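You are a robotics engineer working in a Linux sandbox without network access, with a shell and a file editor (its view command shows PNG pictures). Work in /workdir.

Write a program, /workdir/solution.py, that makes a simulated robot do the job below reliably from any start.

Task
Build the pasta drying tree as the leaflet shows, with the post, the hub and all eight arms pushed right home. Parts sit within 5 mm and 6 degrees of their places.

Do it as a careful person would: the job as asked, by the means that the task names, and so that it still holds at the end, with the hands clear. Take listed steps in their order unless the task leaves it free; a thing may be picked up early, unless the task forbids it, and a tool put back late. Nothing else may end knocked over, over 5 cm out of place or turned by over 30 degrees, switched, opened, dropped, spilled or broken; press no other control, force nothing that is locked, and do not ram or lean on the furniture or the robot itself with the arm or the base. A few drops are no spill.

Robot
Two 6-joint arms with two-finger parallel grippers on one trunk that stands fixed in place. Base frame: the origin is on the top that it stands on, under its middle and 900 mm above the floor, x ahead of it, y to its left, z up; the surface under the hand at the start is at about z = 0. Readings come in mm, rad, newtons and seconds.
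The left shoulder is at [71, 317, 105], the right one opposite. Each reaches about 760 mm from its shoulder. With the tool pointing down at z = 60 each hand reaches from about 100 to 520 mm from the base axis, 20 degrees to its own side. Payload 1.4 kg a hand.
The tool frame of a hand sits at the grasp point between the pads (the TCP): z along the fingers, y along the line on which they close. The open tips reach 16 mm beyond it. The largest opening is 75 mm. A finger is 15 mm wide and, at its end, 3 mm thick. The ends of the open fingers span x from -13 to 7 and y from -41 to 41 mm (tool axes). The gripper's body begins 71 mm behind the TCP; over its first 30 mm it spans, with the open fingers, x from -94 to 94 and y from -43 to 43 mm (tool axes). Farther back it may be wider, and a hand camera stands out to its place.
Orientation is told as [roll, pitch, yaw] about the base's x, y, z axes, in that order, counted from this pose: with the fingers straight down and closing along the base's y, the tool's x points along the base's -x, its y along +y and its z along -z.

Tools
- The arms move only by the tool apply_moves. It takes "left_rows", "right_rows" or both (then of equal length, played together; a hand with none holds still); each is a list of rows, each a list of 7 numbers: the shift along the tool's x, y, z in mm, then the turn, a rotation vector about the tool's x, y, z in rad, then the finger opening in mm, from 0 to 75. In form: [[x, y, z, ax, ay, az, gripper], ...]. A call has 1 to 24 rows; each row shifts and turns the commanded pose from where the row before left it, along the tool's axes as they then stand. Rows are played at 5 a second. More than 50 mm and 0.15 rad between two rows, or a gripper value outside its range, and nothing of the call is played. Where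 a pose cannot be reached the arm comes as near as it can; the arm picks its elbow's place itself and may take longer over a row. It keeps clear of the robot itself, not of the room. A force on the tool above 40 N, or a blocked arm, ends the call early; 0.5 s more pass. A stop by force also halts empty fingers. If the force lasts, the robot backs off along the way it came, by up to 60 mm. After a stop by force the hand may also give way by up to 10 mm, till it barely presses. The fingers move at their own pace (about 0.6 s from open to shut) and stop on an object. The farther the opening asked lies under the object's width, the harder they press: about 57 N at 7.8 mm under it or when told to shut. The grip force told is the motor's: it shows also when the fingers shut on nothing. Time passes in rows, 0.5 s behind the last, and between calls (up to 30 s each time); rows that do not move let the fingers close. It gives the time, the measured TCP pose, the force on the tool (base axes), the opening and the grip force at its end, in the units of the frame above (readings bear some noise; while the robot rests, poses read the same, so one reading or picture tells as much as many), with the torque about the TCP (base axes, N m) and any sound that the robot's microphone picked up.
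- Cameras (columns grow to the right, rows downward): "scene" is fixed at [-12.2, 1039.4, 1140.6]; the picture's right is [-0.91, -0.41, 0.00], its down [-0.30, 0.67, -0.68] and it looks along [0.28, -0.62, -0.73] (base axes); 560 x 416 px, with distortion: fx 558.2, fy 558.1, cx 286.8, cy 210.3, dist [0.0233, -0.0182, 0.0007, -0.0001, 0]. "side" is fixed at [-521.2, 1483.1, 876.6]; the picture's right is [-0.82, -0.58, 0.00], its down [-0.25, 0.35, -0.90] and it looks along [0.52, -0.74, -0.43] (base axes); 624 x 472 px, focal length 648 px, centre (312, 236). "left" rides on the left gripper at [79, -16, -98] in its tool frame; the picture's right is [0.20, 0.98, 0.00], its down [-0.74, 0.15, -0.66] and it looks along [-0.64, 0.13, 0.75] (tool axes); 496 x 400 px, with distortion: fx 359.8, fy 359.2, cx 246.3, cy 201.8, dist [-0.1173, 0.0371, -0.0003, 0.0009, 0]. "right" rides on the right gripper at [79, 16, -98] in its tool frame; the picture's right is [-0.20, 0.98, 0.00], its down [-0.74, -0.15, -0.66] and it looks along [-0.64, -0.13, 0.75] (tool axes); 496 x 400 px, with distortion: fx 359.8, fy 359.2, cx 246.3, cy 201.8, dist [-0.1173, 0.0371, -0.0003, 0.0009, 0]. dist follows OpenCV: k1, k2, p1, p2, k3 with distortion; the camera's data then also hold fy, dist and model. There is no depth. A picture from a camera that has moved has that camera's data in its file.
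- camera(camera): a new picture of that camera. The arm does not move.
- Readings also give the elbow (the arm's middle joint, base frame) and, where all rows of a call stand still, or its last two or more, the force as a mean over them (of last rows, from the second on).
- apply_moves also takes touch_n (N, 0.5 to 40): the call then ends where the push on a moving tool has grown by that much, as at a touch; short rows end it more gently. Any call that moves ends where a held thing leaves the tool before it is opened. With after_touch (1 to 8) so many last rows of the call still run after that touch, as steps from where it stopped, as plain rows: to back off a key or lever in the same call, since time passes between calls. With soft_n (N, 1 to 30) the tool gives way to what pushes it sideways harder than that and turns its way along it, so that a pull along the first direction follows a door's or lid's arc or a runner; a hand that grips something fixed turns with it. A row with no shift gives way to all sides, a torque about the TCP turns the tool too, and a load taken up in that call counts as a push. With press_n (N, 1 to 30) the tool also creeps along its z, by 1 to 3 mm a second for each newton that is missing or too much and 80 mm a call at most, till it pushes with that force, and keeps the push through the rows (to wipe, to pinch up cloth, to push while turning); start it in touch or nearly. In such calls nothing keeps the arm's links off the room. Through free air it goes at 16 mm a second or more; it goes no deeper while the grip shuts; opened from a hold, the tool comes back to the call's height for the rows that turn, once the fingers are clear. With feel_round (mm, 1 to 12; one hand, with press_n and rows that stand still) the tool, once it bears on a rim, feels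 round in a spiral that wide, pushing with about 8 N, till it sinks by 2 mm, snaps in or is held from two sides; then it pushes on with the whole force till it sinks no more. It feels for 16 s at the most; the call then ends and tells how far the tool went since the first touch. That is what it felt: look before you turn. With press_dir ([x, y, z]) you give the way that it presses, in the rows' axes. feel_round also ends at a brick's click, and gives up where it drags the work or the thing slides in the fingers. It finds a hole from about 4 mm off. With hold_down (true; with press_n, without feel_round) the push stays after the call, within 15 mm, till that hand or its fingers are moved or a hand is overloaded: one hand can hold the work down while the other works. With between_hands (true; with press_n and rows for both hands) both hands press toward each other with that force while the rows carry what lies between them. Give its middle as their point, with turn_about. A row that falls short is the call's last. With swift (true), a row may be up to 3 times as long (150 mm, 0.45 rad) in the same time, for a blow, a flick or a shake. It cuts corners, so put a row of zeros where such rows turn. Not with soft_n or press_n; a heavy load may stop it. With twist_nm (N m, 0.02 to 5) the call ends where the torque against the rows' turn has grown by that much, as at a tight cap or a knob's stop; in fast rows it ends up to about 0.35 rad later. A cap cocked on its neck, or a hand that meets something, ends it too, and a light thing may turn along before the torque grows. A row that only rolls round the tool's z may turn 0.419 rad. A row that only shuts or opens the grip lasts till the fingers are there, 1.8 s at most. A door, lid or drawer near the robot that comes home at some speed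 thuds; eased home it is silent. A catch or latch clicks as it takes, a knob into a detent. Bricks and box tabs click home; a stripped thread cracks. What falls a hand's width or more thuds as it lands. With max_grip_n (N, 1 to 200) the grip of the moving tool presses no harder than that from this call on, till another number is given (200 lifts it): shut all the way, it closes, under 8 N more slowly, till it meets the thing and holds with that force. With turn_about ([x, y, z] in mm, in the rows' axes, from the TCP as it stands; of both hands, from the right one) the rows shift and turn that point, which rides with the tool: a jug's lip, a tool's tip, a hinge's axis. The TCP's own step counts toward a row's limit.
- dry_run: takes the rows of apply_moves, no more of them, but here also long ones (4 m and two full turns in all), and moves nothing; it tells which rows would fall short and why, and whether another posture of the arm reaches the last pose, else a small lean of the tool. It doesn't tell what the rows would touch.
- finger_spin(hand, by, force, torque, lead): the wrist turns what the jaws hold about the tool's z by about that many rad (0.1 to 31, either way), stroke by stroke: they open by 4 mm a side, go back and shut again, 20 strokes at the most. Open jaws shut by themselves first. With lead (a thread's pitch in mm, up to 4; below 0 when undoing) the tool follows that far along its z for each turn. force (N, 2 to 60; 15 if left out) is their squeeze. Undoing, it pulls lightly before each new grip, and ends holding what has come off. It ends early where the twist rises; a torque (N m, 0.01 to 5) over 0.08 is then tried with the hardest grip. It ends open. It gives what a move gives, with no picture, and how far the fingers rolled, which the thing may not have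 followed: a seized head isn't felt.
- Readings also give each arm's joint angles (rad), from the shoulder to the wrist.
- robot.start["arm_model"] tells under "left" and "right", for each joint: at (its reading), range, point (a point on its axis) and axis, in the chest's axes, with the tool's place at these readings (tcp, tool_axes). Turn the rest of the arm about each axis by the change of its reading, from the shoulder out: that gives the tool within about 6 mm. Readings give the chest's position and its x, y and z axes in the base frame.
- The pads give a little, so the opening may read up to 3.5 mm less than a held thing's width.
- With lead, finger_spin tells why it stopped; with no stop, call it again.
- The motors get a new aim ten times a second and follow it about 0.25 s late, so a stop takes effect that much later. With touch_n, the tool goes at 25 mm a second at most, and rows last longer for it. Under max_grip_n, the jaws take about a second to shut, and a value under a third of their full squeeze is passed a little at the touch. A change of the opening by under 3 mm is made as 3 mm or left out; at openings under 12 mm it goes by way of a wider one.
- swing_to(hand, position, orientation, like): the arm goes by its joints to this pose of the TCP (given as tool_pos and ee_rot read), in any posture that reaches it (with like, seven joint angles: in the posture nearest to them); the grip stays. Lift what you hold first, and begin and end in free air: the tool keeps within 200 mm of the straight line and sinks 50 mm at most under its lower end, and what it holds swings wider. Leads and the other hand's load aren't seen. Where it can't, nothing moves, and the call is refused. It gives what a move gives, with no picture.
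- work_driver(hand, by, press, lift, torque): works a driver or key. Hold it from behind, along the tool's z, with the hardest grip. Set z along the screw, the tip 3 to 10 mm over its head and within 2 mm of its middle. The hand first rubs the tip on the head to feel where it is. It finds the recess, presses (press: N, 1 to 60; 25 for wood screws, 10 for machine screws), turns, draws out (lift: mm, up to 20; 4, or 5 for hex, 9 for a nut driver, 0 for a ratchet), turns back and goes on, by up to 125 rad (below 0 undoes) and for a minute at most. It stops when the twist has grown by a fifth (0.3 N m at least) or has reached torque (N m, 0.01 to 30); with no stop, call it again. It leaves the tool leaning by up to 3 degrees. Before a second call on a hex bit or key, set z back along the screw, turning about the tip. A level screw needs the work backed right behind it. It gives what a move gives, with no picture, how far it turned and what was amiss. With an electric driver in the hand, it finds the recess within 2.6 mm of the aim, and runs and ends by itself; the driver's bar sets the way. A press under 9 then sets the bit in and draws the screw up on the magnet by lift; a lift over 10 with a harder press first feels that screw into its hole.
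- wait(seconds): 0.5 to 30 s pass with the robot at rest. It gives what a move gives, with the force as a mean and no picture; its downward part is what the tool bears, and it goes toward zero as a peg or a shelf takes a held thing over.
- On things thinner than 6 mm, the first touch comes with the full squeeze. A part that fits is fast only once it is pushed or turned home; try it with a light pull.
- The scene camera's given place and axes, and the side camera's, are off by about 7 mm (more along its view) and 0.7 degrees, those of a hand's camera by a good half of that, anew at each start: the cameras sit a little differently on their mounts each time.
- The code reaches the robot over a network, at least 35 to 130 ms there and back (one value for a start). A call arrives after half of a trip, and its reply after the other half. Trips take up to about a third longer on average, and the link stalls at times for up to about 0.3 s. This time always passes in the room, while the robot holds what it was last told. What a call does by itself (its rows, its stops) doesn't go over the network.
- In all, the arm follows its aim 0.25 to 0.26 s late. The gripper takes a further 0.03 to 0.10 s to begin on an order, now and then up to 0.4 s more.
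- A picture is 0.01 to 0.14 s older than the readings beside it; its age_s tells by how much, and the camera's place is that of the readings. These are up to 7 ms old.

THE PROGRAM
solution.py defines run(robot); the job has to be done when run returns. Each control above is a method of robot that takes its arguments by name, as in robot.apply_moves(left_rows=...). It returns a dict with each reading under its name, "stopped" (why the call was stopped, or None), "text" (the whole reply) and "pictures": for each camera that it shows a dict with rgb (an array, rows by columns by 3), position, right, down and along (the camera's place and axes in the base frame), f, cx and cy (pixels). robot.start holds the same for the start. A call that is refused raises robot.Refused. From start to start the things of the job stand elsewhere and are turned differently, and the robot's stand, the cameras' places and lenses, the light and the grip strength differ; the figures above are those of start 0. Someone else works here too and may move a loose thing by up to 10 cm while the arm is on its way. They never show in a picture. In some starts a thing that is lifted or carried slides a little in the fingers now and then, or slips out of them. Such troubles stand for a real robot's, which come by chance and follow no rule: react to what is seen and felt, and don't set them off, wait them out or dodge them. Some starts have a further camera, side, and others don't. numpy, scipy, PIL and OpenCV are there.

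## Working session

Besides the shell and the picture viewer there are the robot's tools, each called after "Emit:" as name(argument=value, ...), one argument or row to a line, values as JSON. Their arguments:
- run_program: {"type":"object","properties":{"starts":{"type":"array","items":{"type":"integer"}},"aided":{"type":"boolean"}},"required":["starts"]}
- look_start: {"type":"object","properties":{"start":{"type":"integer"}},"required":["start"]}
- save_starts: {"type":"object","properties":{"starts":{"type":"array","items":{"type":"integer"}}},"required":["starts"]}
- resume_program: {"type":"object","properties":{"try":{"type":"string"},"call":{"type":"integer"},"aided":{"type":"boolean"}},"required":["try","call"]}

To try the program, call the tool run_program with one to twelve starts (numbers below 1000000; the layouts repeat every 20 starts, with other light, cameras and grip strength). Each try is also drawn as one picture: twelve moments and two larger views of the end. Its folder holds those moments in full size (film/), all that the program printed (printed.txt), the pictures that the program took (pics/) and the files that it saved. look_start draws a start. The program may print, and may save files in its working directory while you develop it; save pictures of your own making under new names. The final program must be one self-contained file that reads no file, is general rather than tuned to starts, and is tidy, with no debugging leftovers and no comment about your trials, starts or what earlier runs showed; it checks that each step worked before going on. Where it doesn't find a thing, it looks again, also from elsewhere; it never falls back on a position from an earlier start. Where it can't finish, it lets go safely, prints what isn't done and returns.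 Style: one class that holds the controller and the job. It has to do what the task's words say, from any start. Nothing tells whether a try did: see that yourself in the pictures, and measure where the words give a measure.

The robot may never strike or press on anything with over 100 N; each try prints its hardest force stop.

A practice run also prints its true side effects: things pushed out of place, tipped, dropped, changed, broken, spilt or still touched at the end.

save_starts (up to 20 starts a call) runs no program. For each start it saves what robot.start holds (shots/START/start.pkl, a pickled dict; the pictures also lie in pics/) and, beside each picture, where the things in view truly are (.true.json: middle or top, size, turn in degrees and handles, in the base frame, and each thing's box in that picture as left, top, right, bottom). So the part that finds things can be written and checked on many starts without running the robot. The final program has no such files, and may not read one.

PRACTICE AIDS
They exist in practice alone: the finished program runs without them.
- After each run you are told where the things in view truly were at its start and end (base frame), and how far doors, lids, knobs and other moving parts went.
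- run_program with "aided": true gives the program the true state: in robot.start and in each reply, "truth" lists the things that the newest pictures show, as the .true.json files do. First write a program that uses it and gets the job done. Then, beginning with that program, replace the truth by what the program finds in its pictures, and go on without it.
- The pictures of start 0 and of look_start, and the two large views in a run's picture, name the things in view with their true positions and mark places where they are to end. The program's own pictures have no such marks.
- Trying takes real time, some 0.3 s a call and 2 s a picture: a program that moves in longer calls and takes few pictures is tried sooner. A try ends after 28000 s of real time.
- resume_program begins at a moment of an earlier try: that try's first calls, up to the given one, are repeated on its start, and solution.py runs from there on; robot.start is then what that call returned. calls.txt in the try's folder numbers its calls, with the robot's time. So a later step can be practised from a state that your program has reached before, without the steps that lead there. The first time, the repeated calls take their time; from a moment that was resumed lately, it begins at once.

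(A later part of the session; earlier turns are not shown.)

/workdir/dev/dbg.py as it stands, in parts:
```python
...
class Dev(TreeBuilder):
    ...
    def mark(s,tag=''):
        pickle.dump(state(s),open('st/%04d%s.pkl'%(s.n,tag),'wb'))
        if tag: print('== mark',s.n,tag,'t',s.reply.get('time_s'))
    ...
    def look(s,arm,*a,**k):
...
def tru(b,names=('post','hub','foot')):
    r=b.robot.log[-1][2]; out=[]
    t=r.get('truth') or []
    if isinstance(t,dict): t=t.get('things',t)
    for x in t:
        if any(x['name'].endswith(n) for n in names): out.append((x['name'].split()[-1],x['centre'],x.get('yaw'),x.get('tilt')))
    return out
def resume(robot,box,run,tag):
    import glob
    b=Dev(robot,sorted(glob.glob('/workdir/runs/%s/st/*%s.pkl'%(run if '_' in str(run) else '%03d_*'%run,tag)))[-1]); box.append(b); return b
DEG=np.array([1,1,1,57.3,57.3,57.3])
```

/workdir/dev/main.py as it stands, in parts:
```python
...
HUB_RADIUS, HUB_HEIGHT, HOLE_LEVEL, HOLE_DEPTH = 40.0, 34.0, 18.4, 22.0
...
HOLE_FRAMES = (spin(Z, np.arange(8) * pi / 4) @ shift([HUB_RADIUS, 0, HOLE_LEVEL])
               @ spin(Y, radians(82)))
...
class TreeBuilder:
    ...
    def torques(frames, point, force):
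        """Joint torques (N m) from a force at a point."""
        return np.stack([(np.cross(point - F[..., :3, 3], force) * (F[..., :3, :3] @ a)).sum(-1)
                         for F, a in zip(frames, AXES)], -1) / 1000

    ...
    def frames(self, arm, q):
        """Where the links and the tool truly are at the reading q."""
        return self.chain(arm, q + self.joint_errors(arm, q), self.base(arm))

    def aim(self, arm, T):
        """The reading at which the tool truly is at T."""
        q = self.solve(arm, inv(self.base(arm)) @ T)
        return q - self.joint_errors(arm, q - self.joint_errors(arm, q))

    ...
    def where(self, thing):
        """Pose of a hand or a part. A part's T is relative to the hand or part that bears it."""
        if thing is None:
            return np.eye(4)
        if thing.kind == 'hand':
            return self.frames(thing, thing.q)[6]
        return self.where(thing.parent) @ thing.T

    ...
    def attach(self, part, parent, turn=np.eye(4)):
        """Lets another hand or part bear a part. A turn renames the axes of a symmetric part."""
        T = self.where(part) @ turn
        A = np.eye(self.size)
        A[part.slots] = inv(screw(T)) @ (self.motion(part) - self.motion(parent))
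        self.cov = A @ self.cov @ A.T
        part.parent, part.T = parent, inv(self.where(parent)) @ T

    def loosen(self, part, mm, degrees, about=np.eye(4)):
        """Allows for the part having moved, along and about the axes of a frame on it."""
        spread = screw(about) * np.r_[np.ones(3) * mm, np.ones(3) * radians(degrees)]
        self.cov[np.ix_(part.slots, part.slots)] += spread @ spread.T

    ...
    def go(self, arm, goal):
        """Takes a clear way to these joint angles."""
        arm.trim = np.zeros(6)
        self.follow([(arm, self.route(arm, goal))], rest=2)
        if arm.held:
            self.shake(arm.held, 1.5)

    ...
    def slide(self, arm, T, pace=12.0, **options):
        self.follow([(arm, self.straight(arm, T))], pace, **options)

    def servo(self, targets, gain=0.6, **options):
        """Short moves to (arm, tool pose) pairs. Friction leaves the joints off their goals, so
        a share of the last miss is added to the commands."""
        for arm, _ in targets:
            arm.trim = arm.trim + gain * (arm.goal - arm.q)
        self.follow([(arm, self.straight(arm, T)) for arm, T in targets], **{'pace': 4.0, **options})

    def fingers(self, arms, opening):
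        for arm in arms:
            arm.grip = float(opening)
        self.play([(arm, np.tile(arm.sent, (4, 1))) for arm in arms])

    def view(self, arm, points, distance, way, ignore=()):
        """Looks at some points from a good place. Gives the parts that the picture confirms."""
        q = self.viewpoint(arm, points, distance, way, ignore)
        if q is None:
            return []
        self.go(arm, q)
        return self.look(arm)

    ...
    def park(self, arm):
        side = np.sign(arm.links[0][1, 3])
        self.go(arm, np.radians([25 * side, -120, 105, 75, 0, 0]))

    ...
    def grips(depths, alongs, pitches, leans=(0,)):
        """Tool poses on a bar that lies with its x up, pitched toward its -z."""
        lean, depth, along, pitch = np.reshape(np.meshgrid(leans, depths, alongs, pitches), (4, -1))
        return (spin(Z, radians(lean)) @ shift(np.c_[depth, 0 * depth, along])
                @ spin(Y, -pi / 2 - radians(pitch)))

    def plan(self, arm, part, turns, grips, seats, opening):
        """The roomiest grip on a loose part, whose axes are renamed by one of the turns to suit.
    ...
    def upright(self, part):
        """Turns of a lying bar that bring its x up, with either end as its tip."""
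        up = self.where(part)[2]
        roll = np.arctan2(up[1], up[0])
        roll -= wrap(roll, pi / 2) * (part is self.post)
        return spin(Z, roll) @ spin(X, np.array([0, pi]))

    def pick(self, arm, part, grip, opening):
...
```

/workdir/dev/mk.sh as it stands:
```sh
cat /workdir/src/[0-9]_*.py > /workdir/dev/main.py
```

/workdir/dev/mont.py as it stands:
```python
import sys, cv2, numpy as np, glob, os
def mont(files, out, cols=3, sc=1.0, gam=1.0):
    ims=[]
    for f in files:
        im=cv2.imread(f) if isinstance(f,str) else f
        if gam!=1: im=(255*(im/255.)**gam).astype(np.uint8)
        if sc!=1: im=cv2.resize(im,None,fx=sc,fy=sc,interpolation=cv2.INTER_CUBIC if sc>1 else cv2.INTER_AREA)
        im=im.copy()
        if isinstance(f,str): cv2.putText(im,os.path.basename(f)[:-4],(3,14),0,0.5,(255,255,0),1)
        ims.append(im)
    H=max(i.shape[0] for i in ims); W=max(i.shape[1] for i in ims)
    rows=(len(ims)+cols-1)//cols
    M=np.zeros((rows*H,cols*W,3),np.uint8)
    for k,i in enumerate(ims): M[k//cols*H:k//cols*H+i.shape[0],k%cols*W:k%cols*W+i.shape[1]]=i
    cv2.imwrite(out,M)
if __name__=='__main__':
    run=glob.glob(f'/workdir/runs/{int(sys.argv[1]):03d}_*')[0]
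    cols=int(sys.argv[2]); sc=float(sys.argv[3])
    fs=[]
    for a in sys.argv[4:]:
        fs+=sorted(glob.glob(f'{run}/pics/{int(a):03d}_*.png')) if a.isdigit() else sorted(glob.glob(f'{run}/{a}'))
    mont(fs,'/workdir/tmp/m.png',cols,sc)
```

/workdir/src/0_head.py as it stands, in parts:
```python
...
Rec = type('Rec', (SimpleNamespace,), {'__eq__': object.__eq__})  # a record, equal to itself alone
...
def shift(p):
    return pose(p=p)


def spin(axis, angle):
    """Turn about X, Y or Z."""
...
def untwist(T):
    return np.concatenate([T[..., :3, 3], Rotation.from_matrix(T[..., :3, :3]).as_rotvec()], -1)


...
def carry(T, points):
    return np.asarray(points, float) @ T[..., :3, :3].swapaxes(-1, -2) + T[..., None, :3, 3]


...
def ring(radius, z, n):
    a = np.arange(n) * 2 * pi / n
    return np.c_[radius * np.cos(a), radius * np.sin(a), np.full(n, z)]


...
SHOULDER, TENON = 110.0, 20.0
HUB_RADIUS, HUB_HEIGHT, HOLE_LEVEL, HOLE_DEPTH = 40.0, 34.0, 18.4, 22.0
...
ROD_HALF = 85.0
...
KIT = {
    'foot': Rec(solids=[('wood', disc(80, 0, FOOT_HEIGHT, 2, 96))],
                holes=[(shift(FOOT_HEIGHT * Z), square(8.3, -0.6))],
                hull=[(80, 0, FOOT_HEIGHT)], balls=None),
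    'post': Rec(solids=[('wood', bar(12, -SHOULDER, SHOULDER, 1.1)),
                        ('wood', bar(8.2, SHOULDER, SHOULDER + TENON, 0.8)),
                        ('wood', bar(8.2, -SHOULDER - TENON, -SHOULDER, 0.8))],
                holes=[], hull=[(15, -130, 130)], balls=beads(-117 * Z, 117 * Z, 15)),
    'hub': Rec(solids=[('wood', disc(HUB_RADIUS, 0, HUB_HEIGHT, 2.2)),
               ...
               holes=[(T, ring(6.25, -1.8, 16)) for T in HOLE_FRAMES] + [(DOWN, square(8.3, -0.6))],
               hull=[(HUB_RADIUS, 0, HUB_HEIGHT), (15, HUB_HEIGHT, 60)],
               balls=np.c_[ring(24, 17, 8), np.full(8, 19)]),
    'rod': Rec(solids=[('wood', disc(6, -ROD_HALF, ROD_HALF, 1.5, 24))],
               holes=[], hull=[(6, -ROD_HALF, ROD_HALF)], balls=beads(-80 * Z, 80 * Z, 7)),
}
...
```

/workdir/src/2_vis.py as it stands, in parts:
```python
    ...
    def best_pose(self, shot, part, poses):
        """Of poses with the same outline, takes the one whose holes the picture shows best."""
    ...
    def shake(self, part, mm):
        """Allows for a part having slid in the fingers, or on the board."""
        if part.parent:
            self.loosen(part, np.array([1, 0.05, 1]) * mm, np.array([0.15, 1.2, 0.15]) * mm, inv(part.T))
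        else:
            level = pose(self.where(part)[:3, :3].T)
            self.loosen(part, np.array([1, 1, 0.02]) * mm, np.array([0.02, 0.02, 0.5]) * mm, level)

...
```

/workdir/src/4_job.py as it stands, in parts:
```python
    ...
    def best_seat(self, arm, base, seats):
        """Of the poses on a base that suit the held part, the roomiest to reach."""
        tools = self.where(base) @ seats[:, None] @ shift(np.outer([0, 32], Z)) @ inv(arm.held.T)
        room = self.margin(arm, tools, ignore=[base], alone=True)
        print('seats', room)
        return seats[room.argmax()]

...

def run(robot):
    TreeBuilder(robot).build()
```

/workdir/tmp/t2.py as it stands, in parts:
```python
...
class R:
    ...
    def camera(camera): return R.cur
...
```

View /workdir/runs/016_start1/ov/x.jpg

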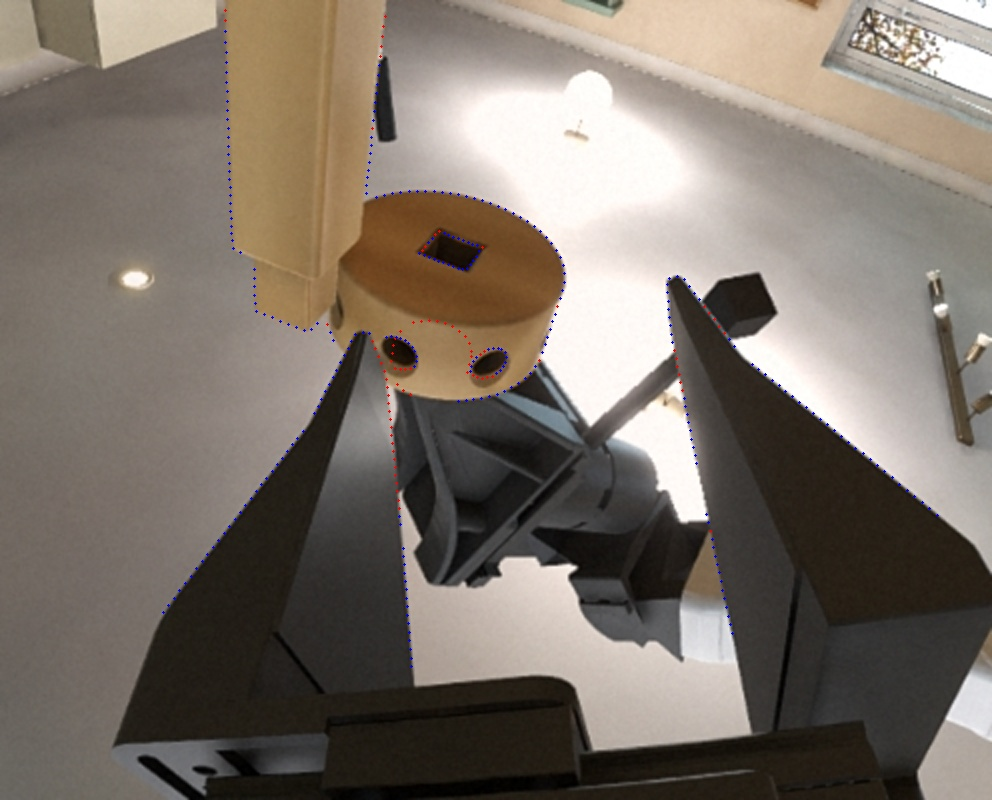

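```bash
cd /workdir; python - <<'E'
s=open('src/4_job.py').read()
s=s.replace('''

def run(robot):''','''
    def tool_for(self, job, out):
        """The tool pose that holds a job's part this far out of its seat."""
        return self.where(job.base) @ job.seat @ shift(out * Z) @ inv(job.part.T)

    def offset(self, job):
        """The pose of a job's part in its seat's frame."""
        return inv(self.where(job.base) @ job.seat) @ self.where(job.part)

    def miss(self, job):
        """How far the part's leading end is beside its way in."""
        lead = KIT[job.part.kind].lead
        return carry(self.offset(job), [lead * Z])[0, :2]

    def approach(self, jobs, out, tolerance, tries=6):
        """Brings the parts onto their way in, this far out of their seats."""
        for _ in range(tries):
            self.servo([(job.arm, self.tool_for(job, out)) for job in jobs])
            print('   approach', out, [untwist(self.offset(job)) * [1, 1, 1, 57.3, 57.3, 57.3] for job in jobs], [self.miss(job) for job in jobs])
            jobs = [job for job in jobs if norm(self.miss(job)) > tolerance]
            if not jobs:
                return True
        return False


def run(robot):''')
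open('src/4_job.py','w').write(s)
s=open('src/0_head.py').read()
s=s.replace("holes=[], hull=[(15, -130, 130)]","holes=[], lead=-130, hull=[(15, -130, 130)]")
s=s.replace("               hull=[(HUB_RADIUS, 0, HUB_HEIGHT), (15","               lead=0, hull=[(HUB_RADIUS, 0, HUB_HEIGHT), (15")
s=s.replace("holes=[], hull=[(6, -ROD_HALF","holes=[], lead=-ROD_HALF, hull=[(6, -ROD_HALF")
open('src/0_head.py','w').write(s)
E
sh dev/mk.sh
cat > solution.py <<'E'
import sys; sys.path.insert(0,'/workdir/dev')
from dbg import *
@guard
def run(robot,box):
    b=resume(robot,box,16,'under')
    arm,part=b.left,b.hub
    turns=spin(Z,np.arange(8)*pi/4); seats=turns@shift(SHOULDER*Z)
    b.look(b.right)
    print(b.best_pose(b.last,part,part.T@turns[:2]))
    b.look(b.right)
    seat=b.best_seat(arm,b.post,seats[::2])
    job=Rec(arm=arm,part=part,base=b.post,seat=seat)
    b.slide(arm,shift([0,0,15])@b.where(arm))
    b.slide(arm,b.tool_for(job,45))
    b.look(b.right); b.look(arm)
    b.approach([job],32,1.5)
    b.view(b.right,np.vstack([carry(b.where(part),ring(40,0,6)),carry(b.where(b.post),[[0,0,130],[0,0,80]])]),190,[0.0,0.9,0.25])
    b.approach([job],25,0.7)
    b.look(b.right)
    b.approach([job],23,0.7)
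    b.job=job
    b.mark('aligned'); print(tru(b))
    for out in (20,17,14,11,8,5,2,0,-1):
        b.servo([(arm,b.tool_for(job,out))],gain=0.3 if out>15 else 0)
        print(out,untwist(b.offset(job))*DEG,b.reply['left_contact_force'])
        if out in (14,2): b.look(b.right); print(tru(b))
    b.mark('in')
    T=b.tool_for(job,-1)
    for f in (4,8,12,0):
        arm.load=b.torques(b.frames(arm,arm.goal),b.where(part)[:3,3],f*Z)
        b.servo([(arm,T)],gain=0,rest=3)
        print(f,untwist(b.offset(job))*DEG,b.reply['left_contact_force'])
        b.shake(part,1); b.look(b.right); print(tru(b))
    b.mark('pushed')
E
```

```text
(no output)
```

Emit:
resume_program(
  try="016_start1",
  call=87,
  aided=true,
)

```text
start 1: the program ran to its end; ended at 204 s after 34 calls; force stops 0; side effects: drier hub is still touched; picture: runs/017_start1/film.png
truly, at the start (base frame, mm): drying tree post middle [360.0, 20.0, 20.0], turned -90.0 degrees; drying tree hub middle [485.0, 276.0, 38.0], turned 10.0 degrees; drying arm middle [420.0, 394.0, 24.0], turned -90.0 degrees; drying arm middle [420.0, 438.0, 24.0], turned -90.0 degrees; drying arm middle [420.0, 482.0, 24.0], turned -90.0 degrees; drying arm middle [420.0, 526.0, 24.0], turned -90.0 degrees; drying arm middle [420.0, -56.0, 24.0], turned -90.0 degrees; drying arm middle [420.0, -100.0, 24.0], turned -90.0 degrees; drying arm middle [420.0, -144.0, 24.0], turned -90.0 degrees; drying arm middle [420.0, -188.0, 24.0], turned -90.0 degrees; green pastry board middle [365.0, 170.0, 12.0], turned -90.0 degrees; drying tree foot middle [325.0, 170.0, 21.0], turned -90.0 degrees; pasta dough piece middle [320.0, -410.0, 8.0], turned 100.0 degrees; drying tree leaflet middle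 [640.0, 250.0, 133.0], turned -90.0 degrees; salad spinner lid middle [658.0, -270.0, 143.0], turned to -0.0 degrees (shut 0.0, open 100.0); spinner basket middle [660.0, -270.0, 57.0], turned to 0.0 degrees (shut 0.0, open 360.0)
truly, at the end (base frame, mm): drying tree post middle [325.0, 170.0, 144.0], turned -2.0 degrees; drying tree hub middle [326.0, 171.0, 284.0], turned -2.0 degrees; drying arm middle [420.0, 394.0, 24.0], turned -90.0 degrees; drying arm middle [420.0, 438.0, 24.0], turned -90.0 degrees; drying arm middle [420.0, 482.0, 24.0], turned -90.0 degrees; drying arm middle [420.0, 526.0, 24.0], turned -90.0 degrees; drying arm middle [420.0, -56.0, 24.0], turned -90.0 degrees; drying arm middle [420.0, -100.0, 24.0], turned -90.0 degrees; drying arm middle [420.0, -144.0, 24.0], turned -90.0 degrees; drying arm middle [420.0, -188.0, 24.0], turned -90.0 degrees; drying tree foot middle [325.0, 170.0, 21.0], turned -90.0 degrees; green pastry board middle [365.0, 170.0, 12.0], turned -90.0 degrees; drying tree leaflet middle [640.0, 250.0, 133.0], turned -90.0 degrees
truly, parts that move: salad spinner lid turns from 0 (shut) to 100 (open) degrees: -0 at the start, -0 to -0 on the way, -0 at the end; spinner basket turns from 0 (shut) to 360 (open) degrees: 0 at the start, 0 to 0 on the way, 0 at the end; salad spinner crank turns from 0 (shut) to 360 (open) degrees: 0 at the start, 0 to 0 on the way, 0 at the end
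1,  0.99, 29.97,  0.59,  0.69,  0.25])] [array([-1.01,  0.99])]
look 96 r post1:1.6 hub2:1.6  0.7s
   approach 25 [array([-0.42,  0.42, 24.48,  0.29,  0.28,  0.33])] [array([-0.42,  0.42])]
look 98 r post1:0.2 hub2:0.4  0.7s
   approach 23 [array([ 0.98,  1.08, 22.3 , -0.21, -0.01,  0.26])] [array([0.98, 1.08])]
   approach 23 [array([ 0.55, -0.9 , 23.49, -0.2 , -0.21, -0.15])] [array([ 0.55, -0.9 ])]
   approach 23 [array([ 0.56, -1.02, 23.59, -0.2 , -0.21, -0.16])] [array([ 0.56, -1.02])]
   approach 23 [array([ 0.54, -0.33, 23.55, -0.2 , -0.22, -0.12])] [array([ 0.54, -0.33])]
== mark 102 aligned t 181.2
[('post', [325.0, 170.0, 144.0], -2.0, 180), ('hub', [326.0, 169.0, 308.0], -2.0, 0), ('foot', [325.0, 170.0, 21.0], -90.0, 0)]
20 [-1.41  0.29 19.96  0.06  0.09  0.11] [0.2, -0.4, -0.4]
17 [-1.07  0.22 17.36  0.08  0.07  0.05] [0.7, 0.5, 1.5]
14 [-0.86  0.01 14.23  0.05  0.12 -0.03] [1.8, 1.2, 0.2]
look 106 r post1:0.4 hub2:1.1  0.8s
[('post', [325.0, 170.0, 144.0], -2.0, 180), ('hub', [324.0, 170.0, 298.0], -2.0, 0), ('foot', [325.0, 170.0, 21.0], -90.0, 0)]
11 [-1.3   0.58 10.74  0.19  0.23  0.14] [1.6, -0.2, 1.2]
8 [-1.34  0.88  7.8   0.2   0.31  0.14] [0.5, 0.8, 0.8]
5 [-0.99  0.82  4.5   0.23  0.29  0.09] [1.3, 0.1, 0.5]
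2 [-1.48  1.23  1.59  0.16  0.28  0.17] [1.1, 0.0, 0.6]
look 111 r hub2:0.5  0.8s
[('post', [324.0, 170.0, 144.0], -2.0, 180), ('hub', [323.0, 170.0, 286.0], -2.0, 0), ('foot', [325.0, 170.0, 21.0], -90.0, 0)]
0 [-1.12  0.76 -0.21  0.22  0.38  0.06] [1.5, 0.9, 0.9]
-1 [-0.53  0.65 -0.36  0.18  0.26  0.09] [0.9, 0.1, 1.2]
== mark 113 in t 192.3
4 [ 1.29 -0.55  0.84 -0.24 -0.62 -0.02] [-0.1, 0.0, 5.4]
look 115 r post1:0.1 hub2:1.8  0.8s
[('post', [325.0, 170.0, 144.0], -2.0, 180), ('hub', [325.0, 170.0, 284.0], -2.0, 0), ('foot', [325.0, 170.0, 21.0], -90.0, 0)]
8 [ 1.98 -0.61  0.27 -0.17 -0.34 -0.09] [-1.2, 0.8, 6.5]
look 117 r hub2:1.1  0.8s
[('post', [325.0, 170.0, 144.0], -2.0, 180), ('hub', [326.0, 170.0, 284.0], -2.0, 0), ('foot', [325.0, 170.0, 21.0], -90.0, 0)]
12 [ 1.52 -0.21  0.2  -0.04 -0.08 -0.03] [-0.9, 0.0, 10.1]
look 119 r post1:0.3 hub2:1.2  0.8s
[('post', [325.0, 170.0, 144.0], -2.0, 180), ('hub', [325.0, 170.0, 284.0], -2.0, 0), ('foot', [325.0, 170.0, 21.0], -90.0, 0)]
0 [-1.39  2.39 -1.67  0.68  0.76  0.22] [-1.7, 0.2, -2.6]
look 121 r post1:0.2 hub2:3.0  0.8s
[('post', [325.0, 170.0, 144.0], -2.0, 180), ('hub', [326.0, 171.0, 284.0], -2.0, 0), ('foot', [325.0, 170.0, 21.0], -90.0, 0)]
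== mark 121 pushed t 204.1
```

```bash
cd /workdir; cat > solution.py <<'E'
import sys; sys.path.insert(0,'/workdir/dev')
from dbg import *
@guard
def run(robot,box):
    b=resume(robot,box,17,'pushed')
    arm,part,job=b.left,b.hub,b.job
    T=b.where(arm)
    b.slide(arm,shift(12*Z)@T,4,rest=3); b.shake(part,1)
    print(b.reply['left_contact_force'],b.where(arm)[:3,3]-T[:3,3])
    b.robot.camera(camera='right'); print(tru(b))
    b.slide(arm,T,4,rest=3)
    b.robot.camera(camera='right'); print(tru(b))
    b.shake(b.foot,1); b.look(b.right)
    b.mark('lifted')
    arm=b.right; rod=b.rods[4]
    rod=min((r for r in b.rods if b.where(r)[1,3]<b.where(b.foot)[1,3]),key=lambda r:-b.where(r)[1,3])
    H=b.where(b.hub)@HOLE_FRAMES
    print(np.degrees(np.arctan2(H[:,1,2],H[:,0,2])))
    k=np.argmax(H[:,:3,2]@[0.7,-0.7,0])
    seats=HOLE_FRAMES[k]@shift((ROD_HALF-HOLE_DEPTH)*Z)@spin(Z,pi+radians(np.arange(-90,91,15)))
    stops=b.where(b.hub)@seats[:,None]@shift(np.outer([-3,35],Z))
    G=b.plan(arm,rod,b.upright(rod),b.grips([5],[0,20,40],[30,38,46]),stops,44)
    b.park(arm)
    b.pick(arm,rod,G,44); print('pick',b.robot.log[-1][2].get('truth'))
    b.mark('picked')
    b.job=job=Rec(arm=arm,part=rod,base=b.hub,seat=b.best_seat(arm,b.hub,seats))
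    b.go(arm,b.aim(arm,b.tool_for(job,45)))
    b.look(arm)
    b.approach([job],32,1.5)
    b.look(arm)
    b.approach([job],26,0.8)
    b.look(arm)
    b.mark('aligned')
E
```

```text
(no output)
```

Emit:
resume_program(
  try="017_start1",
  call=121,
  aided=true,
)

```text
start 1: the program ran to its end; ended at 245 s after 24 calls; force stops 0; side effects: drier hub is still touched; drier arm5 is still touched; picture: runs/018_start1/film.png
truly, at the start (base frame, mm): drying tree post middle [360.0, 20.0, 20.0], turned -90.0 degrees; drying tree hub middle [485.0, 276.0, 38.0], turned 10.0 degrees; drying arm middle [420.0, 394.0, 24.0], turned -90.0 degrees; drying arm middle [420.0, 438.0, 24.0], turned -90.0 degrees; drying arm middle [420.0, 482.0, 24.0], turned -90.0 degrees; drying arm middle [420.0, 526.0, 24.0], turned -90.0 degrees; drying arm middle [420.0, -56.0, 24.0], turned -90.0 degrees; drying arm middle [420.0, -100.0, 24.0], turned -90.0 degrees; drying arm middle [420.0, -144.0, 24.0], turned -90.0 degrees; drying arm middle [420.0, -188.0, 24.0], turned -90.0 degrees; green pastry board middle [365.0, 170.0, 12.0], turned -90.0 degrees; drying tree foot middle [325.0, 170.0, 21.0], turned -90.0 degrees; pasta dough piece middle [320.0, -410.0, 8.0], turned 100.0 degrees; drying tree leaflet middle [640.0, 250.0, 133.0], turned -90.0 degrees; salad spinner lid middle [658.0, -270.0, 143.0], turned to -0.0 degrees (shut 0.0, open 100.0); spinner basket middle [660.0, -270.0, 57.0], turned to 0.0 degrees (shut 0.0, open 360.0)
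truly, at the end (base frame, mm): drying tree post middle [325.0, 171.0, 144.0], turned -2.0 degrees; drying tree hub middle [325.0, 171.0, 284.0], turned -2.0 degrees; drying arm middle [420.0, 394.0, 24.0], turned -90.0 degrees; drying arm middle [420.0, 438.0, 24.0], turned -90.0 degrees; drying arm middle [420.0, 482.0, 24.0], turned -90.0 degrees; drying arm middle [420.0, 526.0, 24.0], turned -90.0 degrees; drying arm middle [412.0, 79.0, 284.0], turned 78.0 degrees; drying arm middle [420.0, -100.0, 24.0], turned -90.0 degrees; drying arm middle [420.0, -144.0, 24.0], turned -90.0 degrees; drying arm middle [420.0, -188.0, 24.0], turned -90.0 degrees; drying tree foot middle [325.0, 170.0, 21.0], turned -90.0 degrees; green pastry board middle [365.0, 170.0, 12.0], turned -90.0 degrees; drying tree leaflet middle [640.0, 250.0, 133.0], turned -90.0 degrees; washed lettuce heart middle [688.0, -13.0, 16.0], turned 102.0 degrees; salad spinner lid middle [658.0, -270.0, 143.0], turned to -0.0 degrees (shut 0.0, open 100.0)
truly, parts that move: salad spinner lid turns from 0 (shut) to 100 (open) degrees: -0 at the start, -0 to -0 on the way, -0 at the end; spinner basket turns from 0 (shut) to 360 (open) degrees: 0 at the start, 0 to 0 on the way, 0 at the end
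e': [420.0, 438.0, 24.0], 'size': [12.0, 12.0, 170.0], 'yaw': -90.0, 'tilt': 90, 'foot_top_z': [17.0, 31.0]}, {'name': 'drying arm', 'centre': [420.0, 482.0, 24.0], 'size': [12.0, 12.0, 170.0], 'yaw': -90.0, 'tilt': 90, 'foot_top_z': [17.0, 31.0]}, {'name': 'drying arm', 'centre': [420.0, 526.0, 24.0], 'size': [12.0, 12.0, 170.0], 'yaw': -90.0, 'tilt': 90, 'foot_top_z': [17.0, 31.0]}, {'name': 'drying arm', 'centre': [422.0, -53.0, 90.0], 'size': [12.0, 12.0, 170.0], 'yaw': -90.0, 'tilt': 90, 'foot_top_z': [83.0, 97.0]}, {'name': 'drying arm', 'centre': [420.0, -100.0, 24.0], 'size': [12.0, 12.0, 170.0], 'yaw': -90.0, 'tilt': 90, 'foot_top_z': [17.0, 31.0]}, {'name': 'drying arm', 'centre': [420.0, -144.0, 24.0], 'size': [12.0, 12.0, 170.0], 'yaw': -90.0, 'tilt': 90, 'foot_top_z': [17.0, 31.0]}, {'name': 'drying arm', 'centre': [420.0, -188.0, 24.0], 'size': [12.0, 12.0, 170.0], 'yaw': -90.0, 'tilt': 90, 'foot_top_z': [17.0, 31.0]}, {'name': 'green pastry board', 'centre': [365.0, 170.0, 12.0], 'size': [780.0, 320.0, 23.0], 'yaw': -90.0, 'tilt': 0, 'foot_top_z': [0.0, 23.0]}, {'name': 'drying tree foot', 'centre': [325.0, 170.0, 21.0], 'size': [160.0, 160.0, 26.0], 'yaw': -90.0, 'tilt': 0, 'foot_top_z': [8.0, 34.0]}, {'name': 'washed lettuce heart', 'centre': [688.0, -13.0, 16.0], 'size': [85.0, 50.0, 40.0], 'yaw': 102.0, 'tilt': 17, 'foot_top_z': [-17.0, 49.0]}, {'name': 'salad spinner lid', 'centre': [658.0, -270.0, 143.0], 'handles': [[506.0, -270.0, 143.0]], 'moves': 'turns', 'axis': [0.0, 1.0, 0.0], 'pivot': [798.0, -270.0, 142.0], 'now': -0.0, 'shut_open': [0.0, 100.0]}, {'name': 'spinner basket', 'centre': [660.0, -270.0, 57.0], 'moves': 'turns', 'axis': [0.0, 0.0, 1.0], 'pivot': [660.0, -270.0, 20.0], 'now': 0.0, 'shut_open': [0.0, 360.0]}, {'name': 'salad spinner',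 'centre': [669.0, -270.0, 70.0], 'size': [256.0, 273.0, 140.0], 'yaw': -90.0, 'tilt': 0, 'foot_top_z': [0.0, 140.0]}]
== mark 138 picked t 232.1
seats [-89.29 -79.29 -69.36 -59.41 -49.37 -39.14 -28.41 -17.41  -8.24   0.45   0.45   0.45   0.46]
look 141 r post1:2.0 hub2:2.3 rod3:3.5 rod4:3.7 rod5:3.4 rod6:3.5 rod7:0.4  0.8s
   approach 32 [array([ 0.05,  0.26, 31.22,  0.23, -0.43,  0.09])] [array([0.68, 0.6 ])]
look 143 r post1:0.2 hub2:0.1 rod3:0.3 rod4:0.3 rod5:0.3 rod6:0.3 rod7:0.4  0.9s
   approach 26 [array([-0.13, -0.71, 25.53,  0.29, -0.1 , -0.08])] [array([ 0.01, -0.28])]
look 145 r post1:0.2 hub2:0.1 rod3:0.5 rod4:0.6 rod5:0.4 rod6:0.5 rod7:0.1  1.0s
== mark 145 aligned t 244.4
```

```bash
cd /workdir; cut -c1-260 runs/018_start1/printed.txt; python dev/mont.py 18 2 0.8 'ov/014[15].jpg'
```

```text
[0.7, 0.1, -2.5] [ 0.1  -0.16 13.29]
[('post', [326.0, 170.0, 144.0], -2.0, 180), ('hub', [326.0, 170.0, 298.0], -2.0, 0), ('foot', [325.0, 170.0, 21.0], -90.0, 0)]
[('post', [325.0, 170.0, 144.0], -2.0, 180), ('hub', [325.0, 171.0, 284.0], -2.0, 1), ('foot', [325.0, 170.0, 21.0], -90.0, 0)]
look 126 r post1:0.8 hub2:0.9  1.0s
== mark 126 lifted t 208.3
[  -2.57   42.38   87.4   132.5   177.6  -137.36  -92.39  -47.47]
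plan 0 0 7.472429865754446 24.549301569600065
look 131 r rod7:1.6 rod8:1.6 rod9:1.8 rod10:6.0  0.7s
look 133 r rod7:1.3 rod8:1.4 rod9:1.4 rod10:1.5  0.7s
grasp miss [ 0.09 -0.47 -0.19  0.    0.    0.  ]
width 10.8 53.7
look 138 r rod7:0.6 rod8:0.3 rod9:0.3 rod10:0.3  0.7s
pick [{'name': 'drying tree post', 'centre': [325.0, 170.0, 144.0], 'size': [24.0, 24.0, 260.0], 'yaw': -2.0, 'tilt': 180, 'foot_top_z': [14.0, 274.0]}, {'name': 'drying tree hub', 'centre': [325.0, 171.0, 284.0], 'size': [78.0, 78.0, 60.0], 'yaw': -2.0, 'tilt
== mark 138 picked t 232.1
seats [-89.29 -79.29 -69.36 -59.41 -49.37 -39.14 -28.41 -17.41  -8.24   0.45   0.45   0.45   0.46]
look 141 r post1:2.0 hub2:2.3 rod3:3.5 rod4:3.7 rod5:3.4 rod6:3.5 rod7:0.4  0.8s
   approach 32 [array([ 0.05,  0.26, 31.22,  0.23, -0.43,  0.09])] [array([0.68, 0.6 ])]
look 143 r post1:0.2 hub2:0.1 rod3:0.3 rod4:0.3 rod5:0.3 rod6:0.3 rod7:0.4  0.9s
   approach 26 [array([-0.13, -0.71, 25.53,  0.29, -0.1 , -0.08])] [array([ 0.01, -0.28])]
look 145 r post1:0.2 hub2:0.1 rod3:0.5 rod4:0.6 rod5:0.4 rod6:0.5 rod7:0.1  1.0s
== mark 145 aligned t 244.4
```

View /workdir/tmp/m.png

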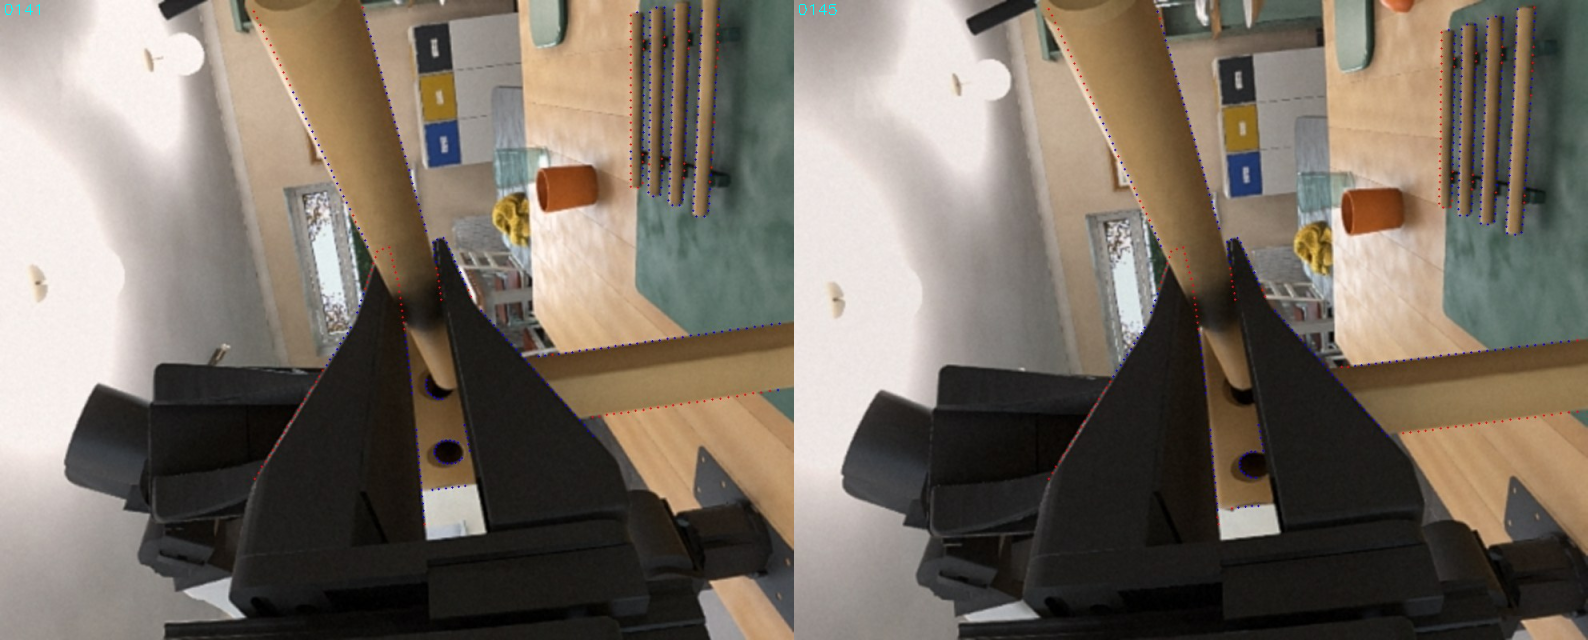

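```bash
cd /workdir; cat > solution.py <<'E'
import sys; sys.path.insert(0,'/workdir/dev')
from dbg import *
@guard
def run(robot,box):
    b=resume(robot,box,17,'pushed')
    arm,part,job=b.left,b.hub,b.job
    for f in (16,20,25,30,35):
        T=b.tool_for(job,-1)
        for g in (f/2,f,f/2,0):
            arm.load=b.torques(b.frames(arm,arm.goal),b.where(part)[:3,3],g*Z)
            b.servo([(arm,T)],gain=0,rest=5 if g==f else 1)
            if g==f:
                print(f,b.reply['left_contact_force'],b.where(arm)[:3,3]-T[:3,3]); b.shake(part,2); b.look(b.right); print(tru(b))
        T=b.where(arm)
        b.slide(arm,shift(10*Z)@T,3,rest=3); b.shake(part,2)
        print(' pull',b.reply['left_contact_force'],b.where(arm)[:3,3]-T[:3,3])
        b.robot.camera(camera='right'); print('  ',tru(b))
        b.slide(arm,T,3,rest=3)
        b.shake(b.foot,1); b.look(b.right)
E
```

```text
(no output)
```

Emit:
resume_program(
  try="017_start1",
  call=121,
  aided=true,
)

```text
start 1: the program ran to its end; ended at 293 s after 45 calls; force stops 0; side effects: drier hub is still touched; picture: runs/019_start1/film.png
truly, at the start (base frame, mm): drying tree post middle [360.0, 20.0, 20.0], turned -90.0 degrees; drying tree hub middle [485.0, 276.0, 38.0], turned 10.0 degrees; drying arm middle [420.0, 394.0, 24.0], turned -90.0 degrees; drying arm middle [420.0, 438.0, 24.0], turned -90.0 degrees; drying arm middle [420.0, 482.0, 24.0], turned -90.0 degrees; drying arm middle [420.0, 526.0, 24.0], turned -90.0 degrees; drying arm middle [420.0, -56.0, 24.0], turned -90.0 degrees; drying arm middle [420.0, -100.0, 24.0], turned -90.0 degrees; drying arm middle [420.0, -144.0, 24.0], turned -90.0 degrees; drying arm middle [420.0, -188.0, 24.0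], turned -90.0 degrees; green pastry board middle [365.0, 170.0, 12.0], turned -90.0 degrees; drying tree foot middle [325.0, 170.0, 21.0], turned -90.0 degrees; pasta dough piece middle [320.0, -410.0, 8.0], turned 100.0 degrees; drying tree leaflet middle [640.0, 250.0, 133.0], turned -90.0 degrees; salad spinner lid middle [658.0, -270.0, 143.0], turned to -0.0 degrees (shut 0.0, open 100.0); spinner basket middle [660.0, -270.0, 57.0], turned to 0.0 degrees (shut 0.0, open 360.0)
truly, at the end (base frame, mm): drying tree post middle [325.0, 172.0, 144.0], turned -1.0 degrees; drying tree hub middle [324.0, 173.0, 287.0], turned -2.0 degrees; drying arm middle [420.0, 394.0, 24.0], turned -90.0 degrees; drying arm middle [420.0, 438.0, 24.0], turned -90.0 degrees; drying arm middle [420.0, 482.0, 24.0], turned -90.0 degrees; drying arm middle [420.0, 526.0, 24.0], turned -90.0 degrees; drying arm middle [420.0, -56.0, 24.0], turned -90.0 degrees; drying arm middle [420.0, -100.0, 24.0], turned -90.0 degrees; drying arm middle [420.0, -144.0, 24.0], turned -90.0 degrees; drying arm middle [420.0, -188.0, 24.0], turned -90.0 degrees; drying tree foot middle [326.0, 170.0, 21.0], turned -90.0 degrees; green pastry board middle [365.0, 170.0, 12.0], turned -90.0 degrees; drying tree leaflet middle [640.0, 250.0, 133.0], turned -90.0 degrees
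truly, parts that move: salad spinner lid turns from 0 (shut) to 100 (open) degrees: -0 at the start, -0 to -0 on the way, -0 at the end; spinner basket turns from 0 (shut) to 360 (open) degrees: 0 at the start, 0 to 0 on the way, 0 at the end
16 [-0.8, -0.2, 9.3] [ 2.91 -0.06 -1.78]
look 124 r post1:0.2 hub2:4.0  0.8s
[('post', [325.0, 170.0, 144.0], -2.0, 180), ('hub', [325.0, 171.0, 284.0], -2.0, 0), ('foot', [325.0, 170.0, 21.0], -90.0, 0)]
 pull [-1.2, 0.9, -2.6] [ 0.29 -0.44 11.34]
   [('post', [326.0, 170.0, 144.0], -2.0, 180), ('hub', [327.0, 170.0, 296.0], -2.0, 0), ('foot', [325.0, 170.0, 21.0], -90.0, 0)]
look 130 r post1:0.8 hub2:3.3  0.9s
20 [-0.8, -0.6, 16.9] [ 2.77 -1.09 -0.43]
look 133 r hub2:3.3  0.8s
[('post', [326.0, 170.0, 144.0], -2.0, 180), ('hub', [326.0, 170.0, 284.0], -2.0, 0), ('foot', [325.0, 170.0, 21.0], -90.0, 0)]
 pull [-1.2, 0.3, -2.9] [-0.01 -0.04 11.98]
   [('post', [326.0, 170.0, 144.0], -2.0, 179), ('hub', [328.0, 170.0, 298.0], -2.0, 1), ('foot', [325.0, 170.0, 21.0], -90.0, 0)]
look 139 r post1:0.8 hub2:2.1  0.9s
25 [-1.7, 0.6, 18.3] [ 1.8  -1.11 -1.08]
look 142 r post1:0.2 hub2:2.7  1.0s
[('post', [326.0, 170.0, 144.0], -2.0, 180), ('hub', [326.0, 171.0, 284.0], -2.0, 0), ('foot', [325.0, 170.0, 21.0], -90.0, 0)]
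 pull [-1.2, -1.3, -3.2] [-0.56  1.04 11.9 ]
   [('post', [325.0, 171.0, 144.0], -2.0, 180), ('hub', [324.0, 172.0, 296.0], -2.0, 0), ('foot', [325.0, 170.0, 21.0], -90.0, 0)]
look 148 r post1:2.8 hub2:2.0  0.9s
30 [-1.9, 0.7, 22.6] [ 3.17 -1.6  -0.05]
look 151 r hub2:2.1  0.8s
[('post', [326.0, 170.0, 144.0], -1.0, 180), ('hub', [327.0, 170.0, 284.0], -2.0, 0), ('foot', [325.0, 170.0, 21.0], -90.0, 0)]
 pull [-1.0, -1.4, -2.5] [ 0.19  1.85 12.46]
   [('post', [326.0, 171.0, 144.0], -1.0, 179), ('hub', [326.0, 173.0, 298.0], -2.0, 1), ('foot', [325.0, 170.0, 21.0], -90.0, 0)]
look 157 r post1:2.9 hub2:1.7  0.8s
35 [-3.4, -0.2, 28.1] [ 5.68 -1.15  0.81]
look 160 r hub2:2.0  0.9s
[('post', [327.0, 170.0, 144.0], -1.0, 179), ('hub', [329.0, 169.0, 284.0], -2.0, 1), ('foot', [326.0, 170.0, 21.0], -90.0, 0)]
 pull [-1.4, -0.3, -1.7] [-0.52  0.83 12.56]
   [('post', [326.0, 171.0, 144.0], -1.0, 179), ('hub', [325.0, 172.0, 298.0], -2.0, 0), ('foot', [326.0, 170.0, 21.0], -90.0, 0)]
look 166 r post1:1.8 hub2:1.4  0.9s
```

```bash
cd /workdir; cut -c1-260 runs/019_start1/printed.txt
```

```text
16 [-0.8, -0.2, 9.3] [ 2.91 -0.06 -1.78]
look 124 r post1:0.2 hub2:4.0  0.8s
[('post', [325.0, 170.0, 144.0], -2.0, 180), ('hub', [325.0, 171.0, 284.0], -2.0, 0), ('foot', [325.0, 170.0, 21.0], -90.0, 0)]
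 pull [-1.2, 0.9, -2.6] [ 0.29 -0.44 11.34]
   [('post', [326.0, 170.0, 144.0], -2.0, 180), ('hub', [327.0, 170.0, 296.0], -2.0, 0), ('foot', [325.0, 170.0, 21.0], -90.0, 0)]
look 130 r post1:0.8 hub2:3.3  0.9s
20 [-0.8, -0.6, 16.9] [ 2.77 -1.09 -0.43]
look 133 r hub2:3.3  0.8s
[('post', [326.0, 170.0, 144.0], -2.0, 180), ('hub', [326.0, 170.0, 284.0], -2.0, 0), ('foot', [325.0, 170.0, 21.0], -90.0, 0)]
 pull [-1.2, 0.3, -2.9] [-0.01 -0.04 11.98]
   [('post', [326.0, 170.0, 144.0], -2.0, 179), ('hub', [328.0, 170.0, 298.0], -2.0, 1), ('foot', [325.0, 170.0, 21.0], -90.0, 0)]
look 139 r post1:0.8 hub2:2.1  0.9s
25 [-1.7, 0.6, 18.3] [ 1.8  -1.11 -1.08]
look 142 r post1:0.2 hub2:2.7  1.0s
[('post', [326.0, 170.0, 144.0], -2.0, 180), ('hub', [326.0, 171.0, 284.0], -2.0, 0), ('foot', [325.0, 170.0, 21.0], -90.0, 0)]
 pull [-1.2, -1.3, -3.2] [-0.56  1.04 11.9 ]
   [('post', [325.0, 171.0, 144.0], -2.0, 180), ('hub', [324.0, 172.0, 296.0], -2.0, 0), ('foot', [325.0, 170.0, 21.0], -90.0, 0)]
look 148 r post1:2.8 hub2:2.0  0.9s
30 [-1.9, 0.7, 22.6] [ 3.17 -1.6  -0.05]
look 151 r hub2:2.1  0.8s
[('post', [326.0, 170.0, 144.0], -1.0, 180), ('hub', [327.0, 170.0, 284.0], -2.0, 0), ('foot', [325.0, 170.0, 21.0], -90.0, 0)]
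 pull [-1.0, -1.4, -2.5] [ 0.19  1.85 12.46]
   [('post', [326.0, 171.0, 144.0], -1.0, 179), ('hub', [326.0, 173.0, 298.0], -2.0, 1), ('foot', [325.0, 170.0, 21.0], -90.0, 0)]
look 157 r post1:2.9 hub2:1.7  0.8s
35 [-3.4, -0.2, 28.1] [ 5.68 -1.15  0.81]
look 160 r hub2:2.0  0.9s
[('post', [327.0, 170.0, 144.0], -1.0, 179), ('hub', [329.0, 169.0, 284.0], -2.0, 1), ('foot', [326.0, 170.0, 21.0], -90.0, 0)]
 pull [-1.4, -0.3, -1.7] [-0.52  0.83 12.56]
   [('post', [326.0, 171.0, 144.0], -1.0, 179), ('hub', [325.0, 172.0, 298.0], -2.0, 0), ('foot', [326.0, 170.0, 21.0], -90.0, 0)]
look 166 r post1:1.8 hub2:1.4  0.9s
```

```bash
cd /workdir; cat >> dev/dbg.py <<'E'
def trod(b):
    """true rods near the hub: radial distance of the middle, height over the hub's middle, azimuth, tilt"""
    t=b.robot.log[-1][2].get('truth') or []
    hub=[x for x in t if x['name'].endswith('hub')]
    if not hub: return 'no hub'
    h=np.array(hub[0]['centre']); out=[]
    for x in t:
        if x['name']=='drying arm' and x['centre'][2]>200:
            d=np.array(x['centre'])-h
            out.append('r%.1f dz%.0f az%.0f tilt%s'%(np.hypot(*d[:2]),d[2],np.degrees(np.arctan2(d[1],d[0])),x['tilt']))
    return 'hub %s yaw %s tilt %s | '%(h,hub[0]['yaw'],hub[0]['tilt'])+' | '.join(out)
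E
cat > solution.py <<'E'
import sys; sys.path.insert(0,'/workdir/dev')
from dbg import *
@guard
def run(robot,box):
    b=resume(robot,box,18,'aligned')
    job=b.job; arm,part=job.arm,job.part
    for out in (22,19,16,13,10,7,4,1,-2,-5,-8):
        b.servo([(arm,b.tool_for(job,out))],gain=0.3 if out>15 else 0)
        print(out,untwist(b.offset(job))*DEG,b.reply['right_contact_force'],b.reply['left_contact_force'])
        b.robot.camera(camera='right'); print('     ',trod(b))
    b.mark('in')
    b.servo([(arm,b.tool_for(job,-2))],gain=0)
    b.fingers([arm],40); arm.held=None
    b.robot.camera(camera='right'); print('     ',trod(b))
    b.attach(part,b.hub); b.loosen(part,1.5,2)
    b.slide(arm,b.where(arm)@shift(-50*Z)); b.look(arm); print('     ',trod(b))
    b.shake(b.hub,1)
    b.fingers([b.left],60); b.left.held=None
    b.attach(b.hub,b.post); b.loosen(b.hub,1.5,1)
    b.slide(b.left,b.where(b.left)@shift(-50*Z)); b.look(b.left); print('     ',trod(b))
    pts=np.vstack([carry(b.where(part),[[0,0,-85],[0,0,85]]),carry(b.where(b.hub),ring(40,17,6))])
    b.view(arm,pts,230,[0.7,0.7,0]); print('     ',trod(b))
    print(untwist(inv(job.seat)@part.T)*DEG, b.hub.T)
    b.mark('out')
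E
```

```text
(no output)
```

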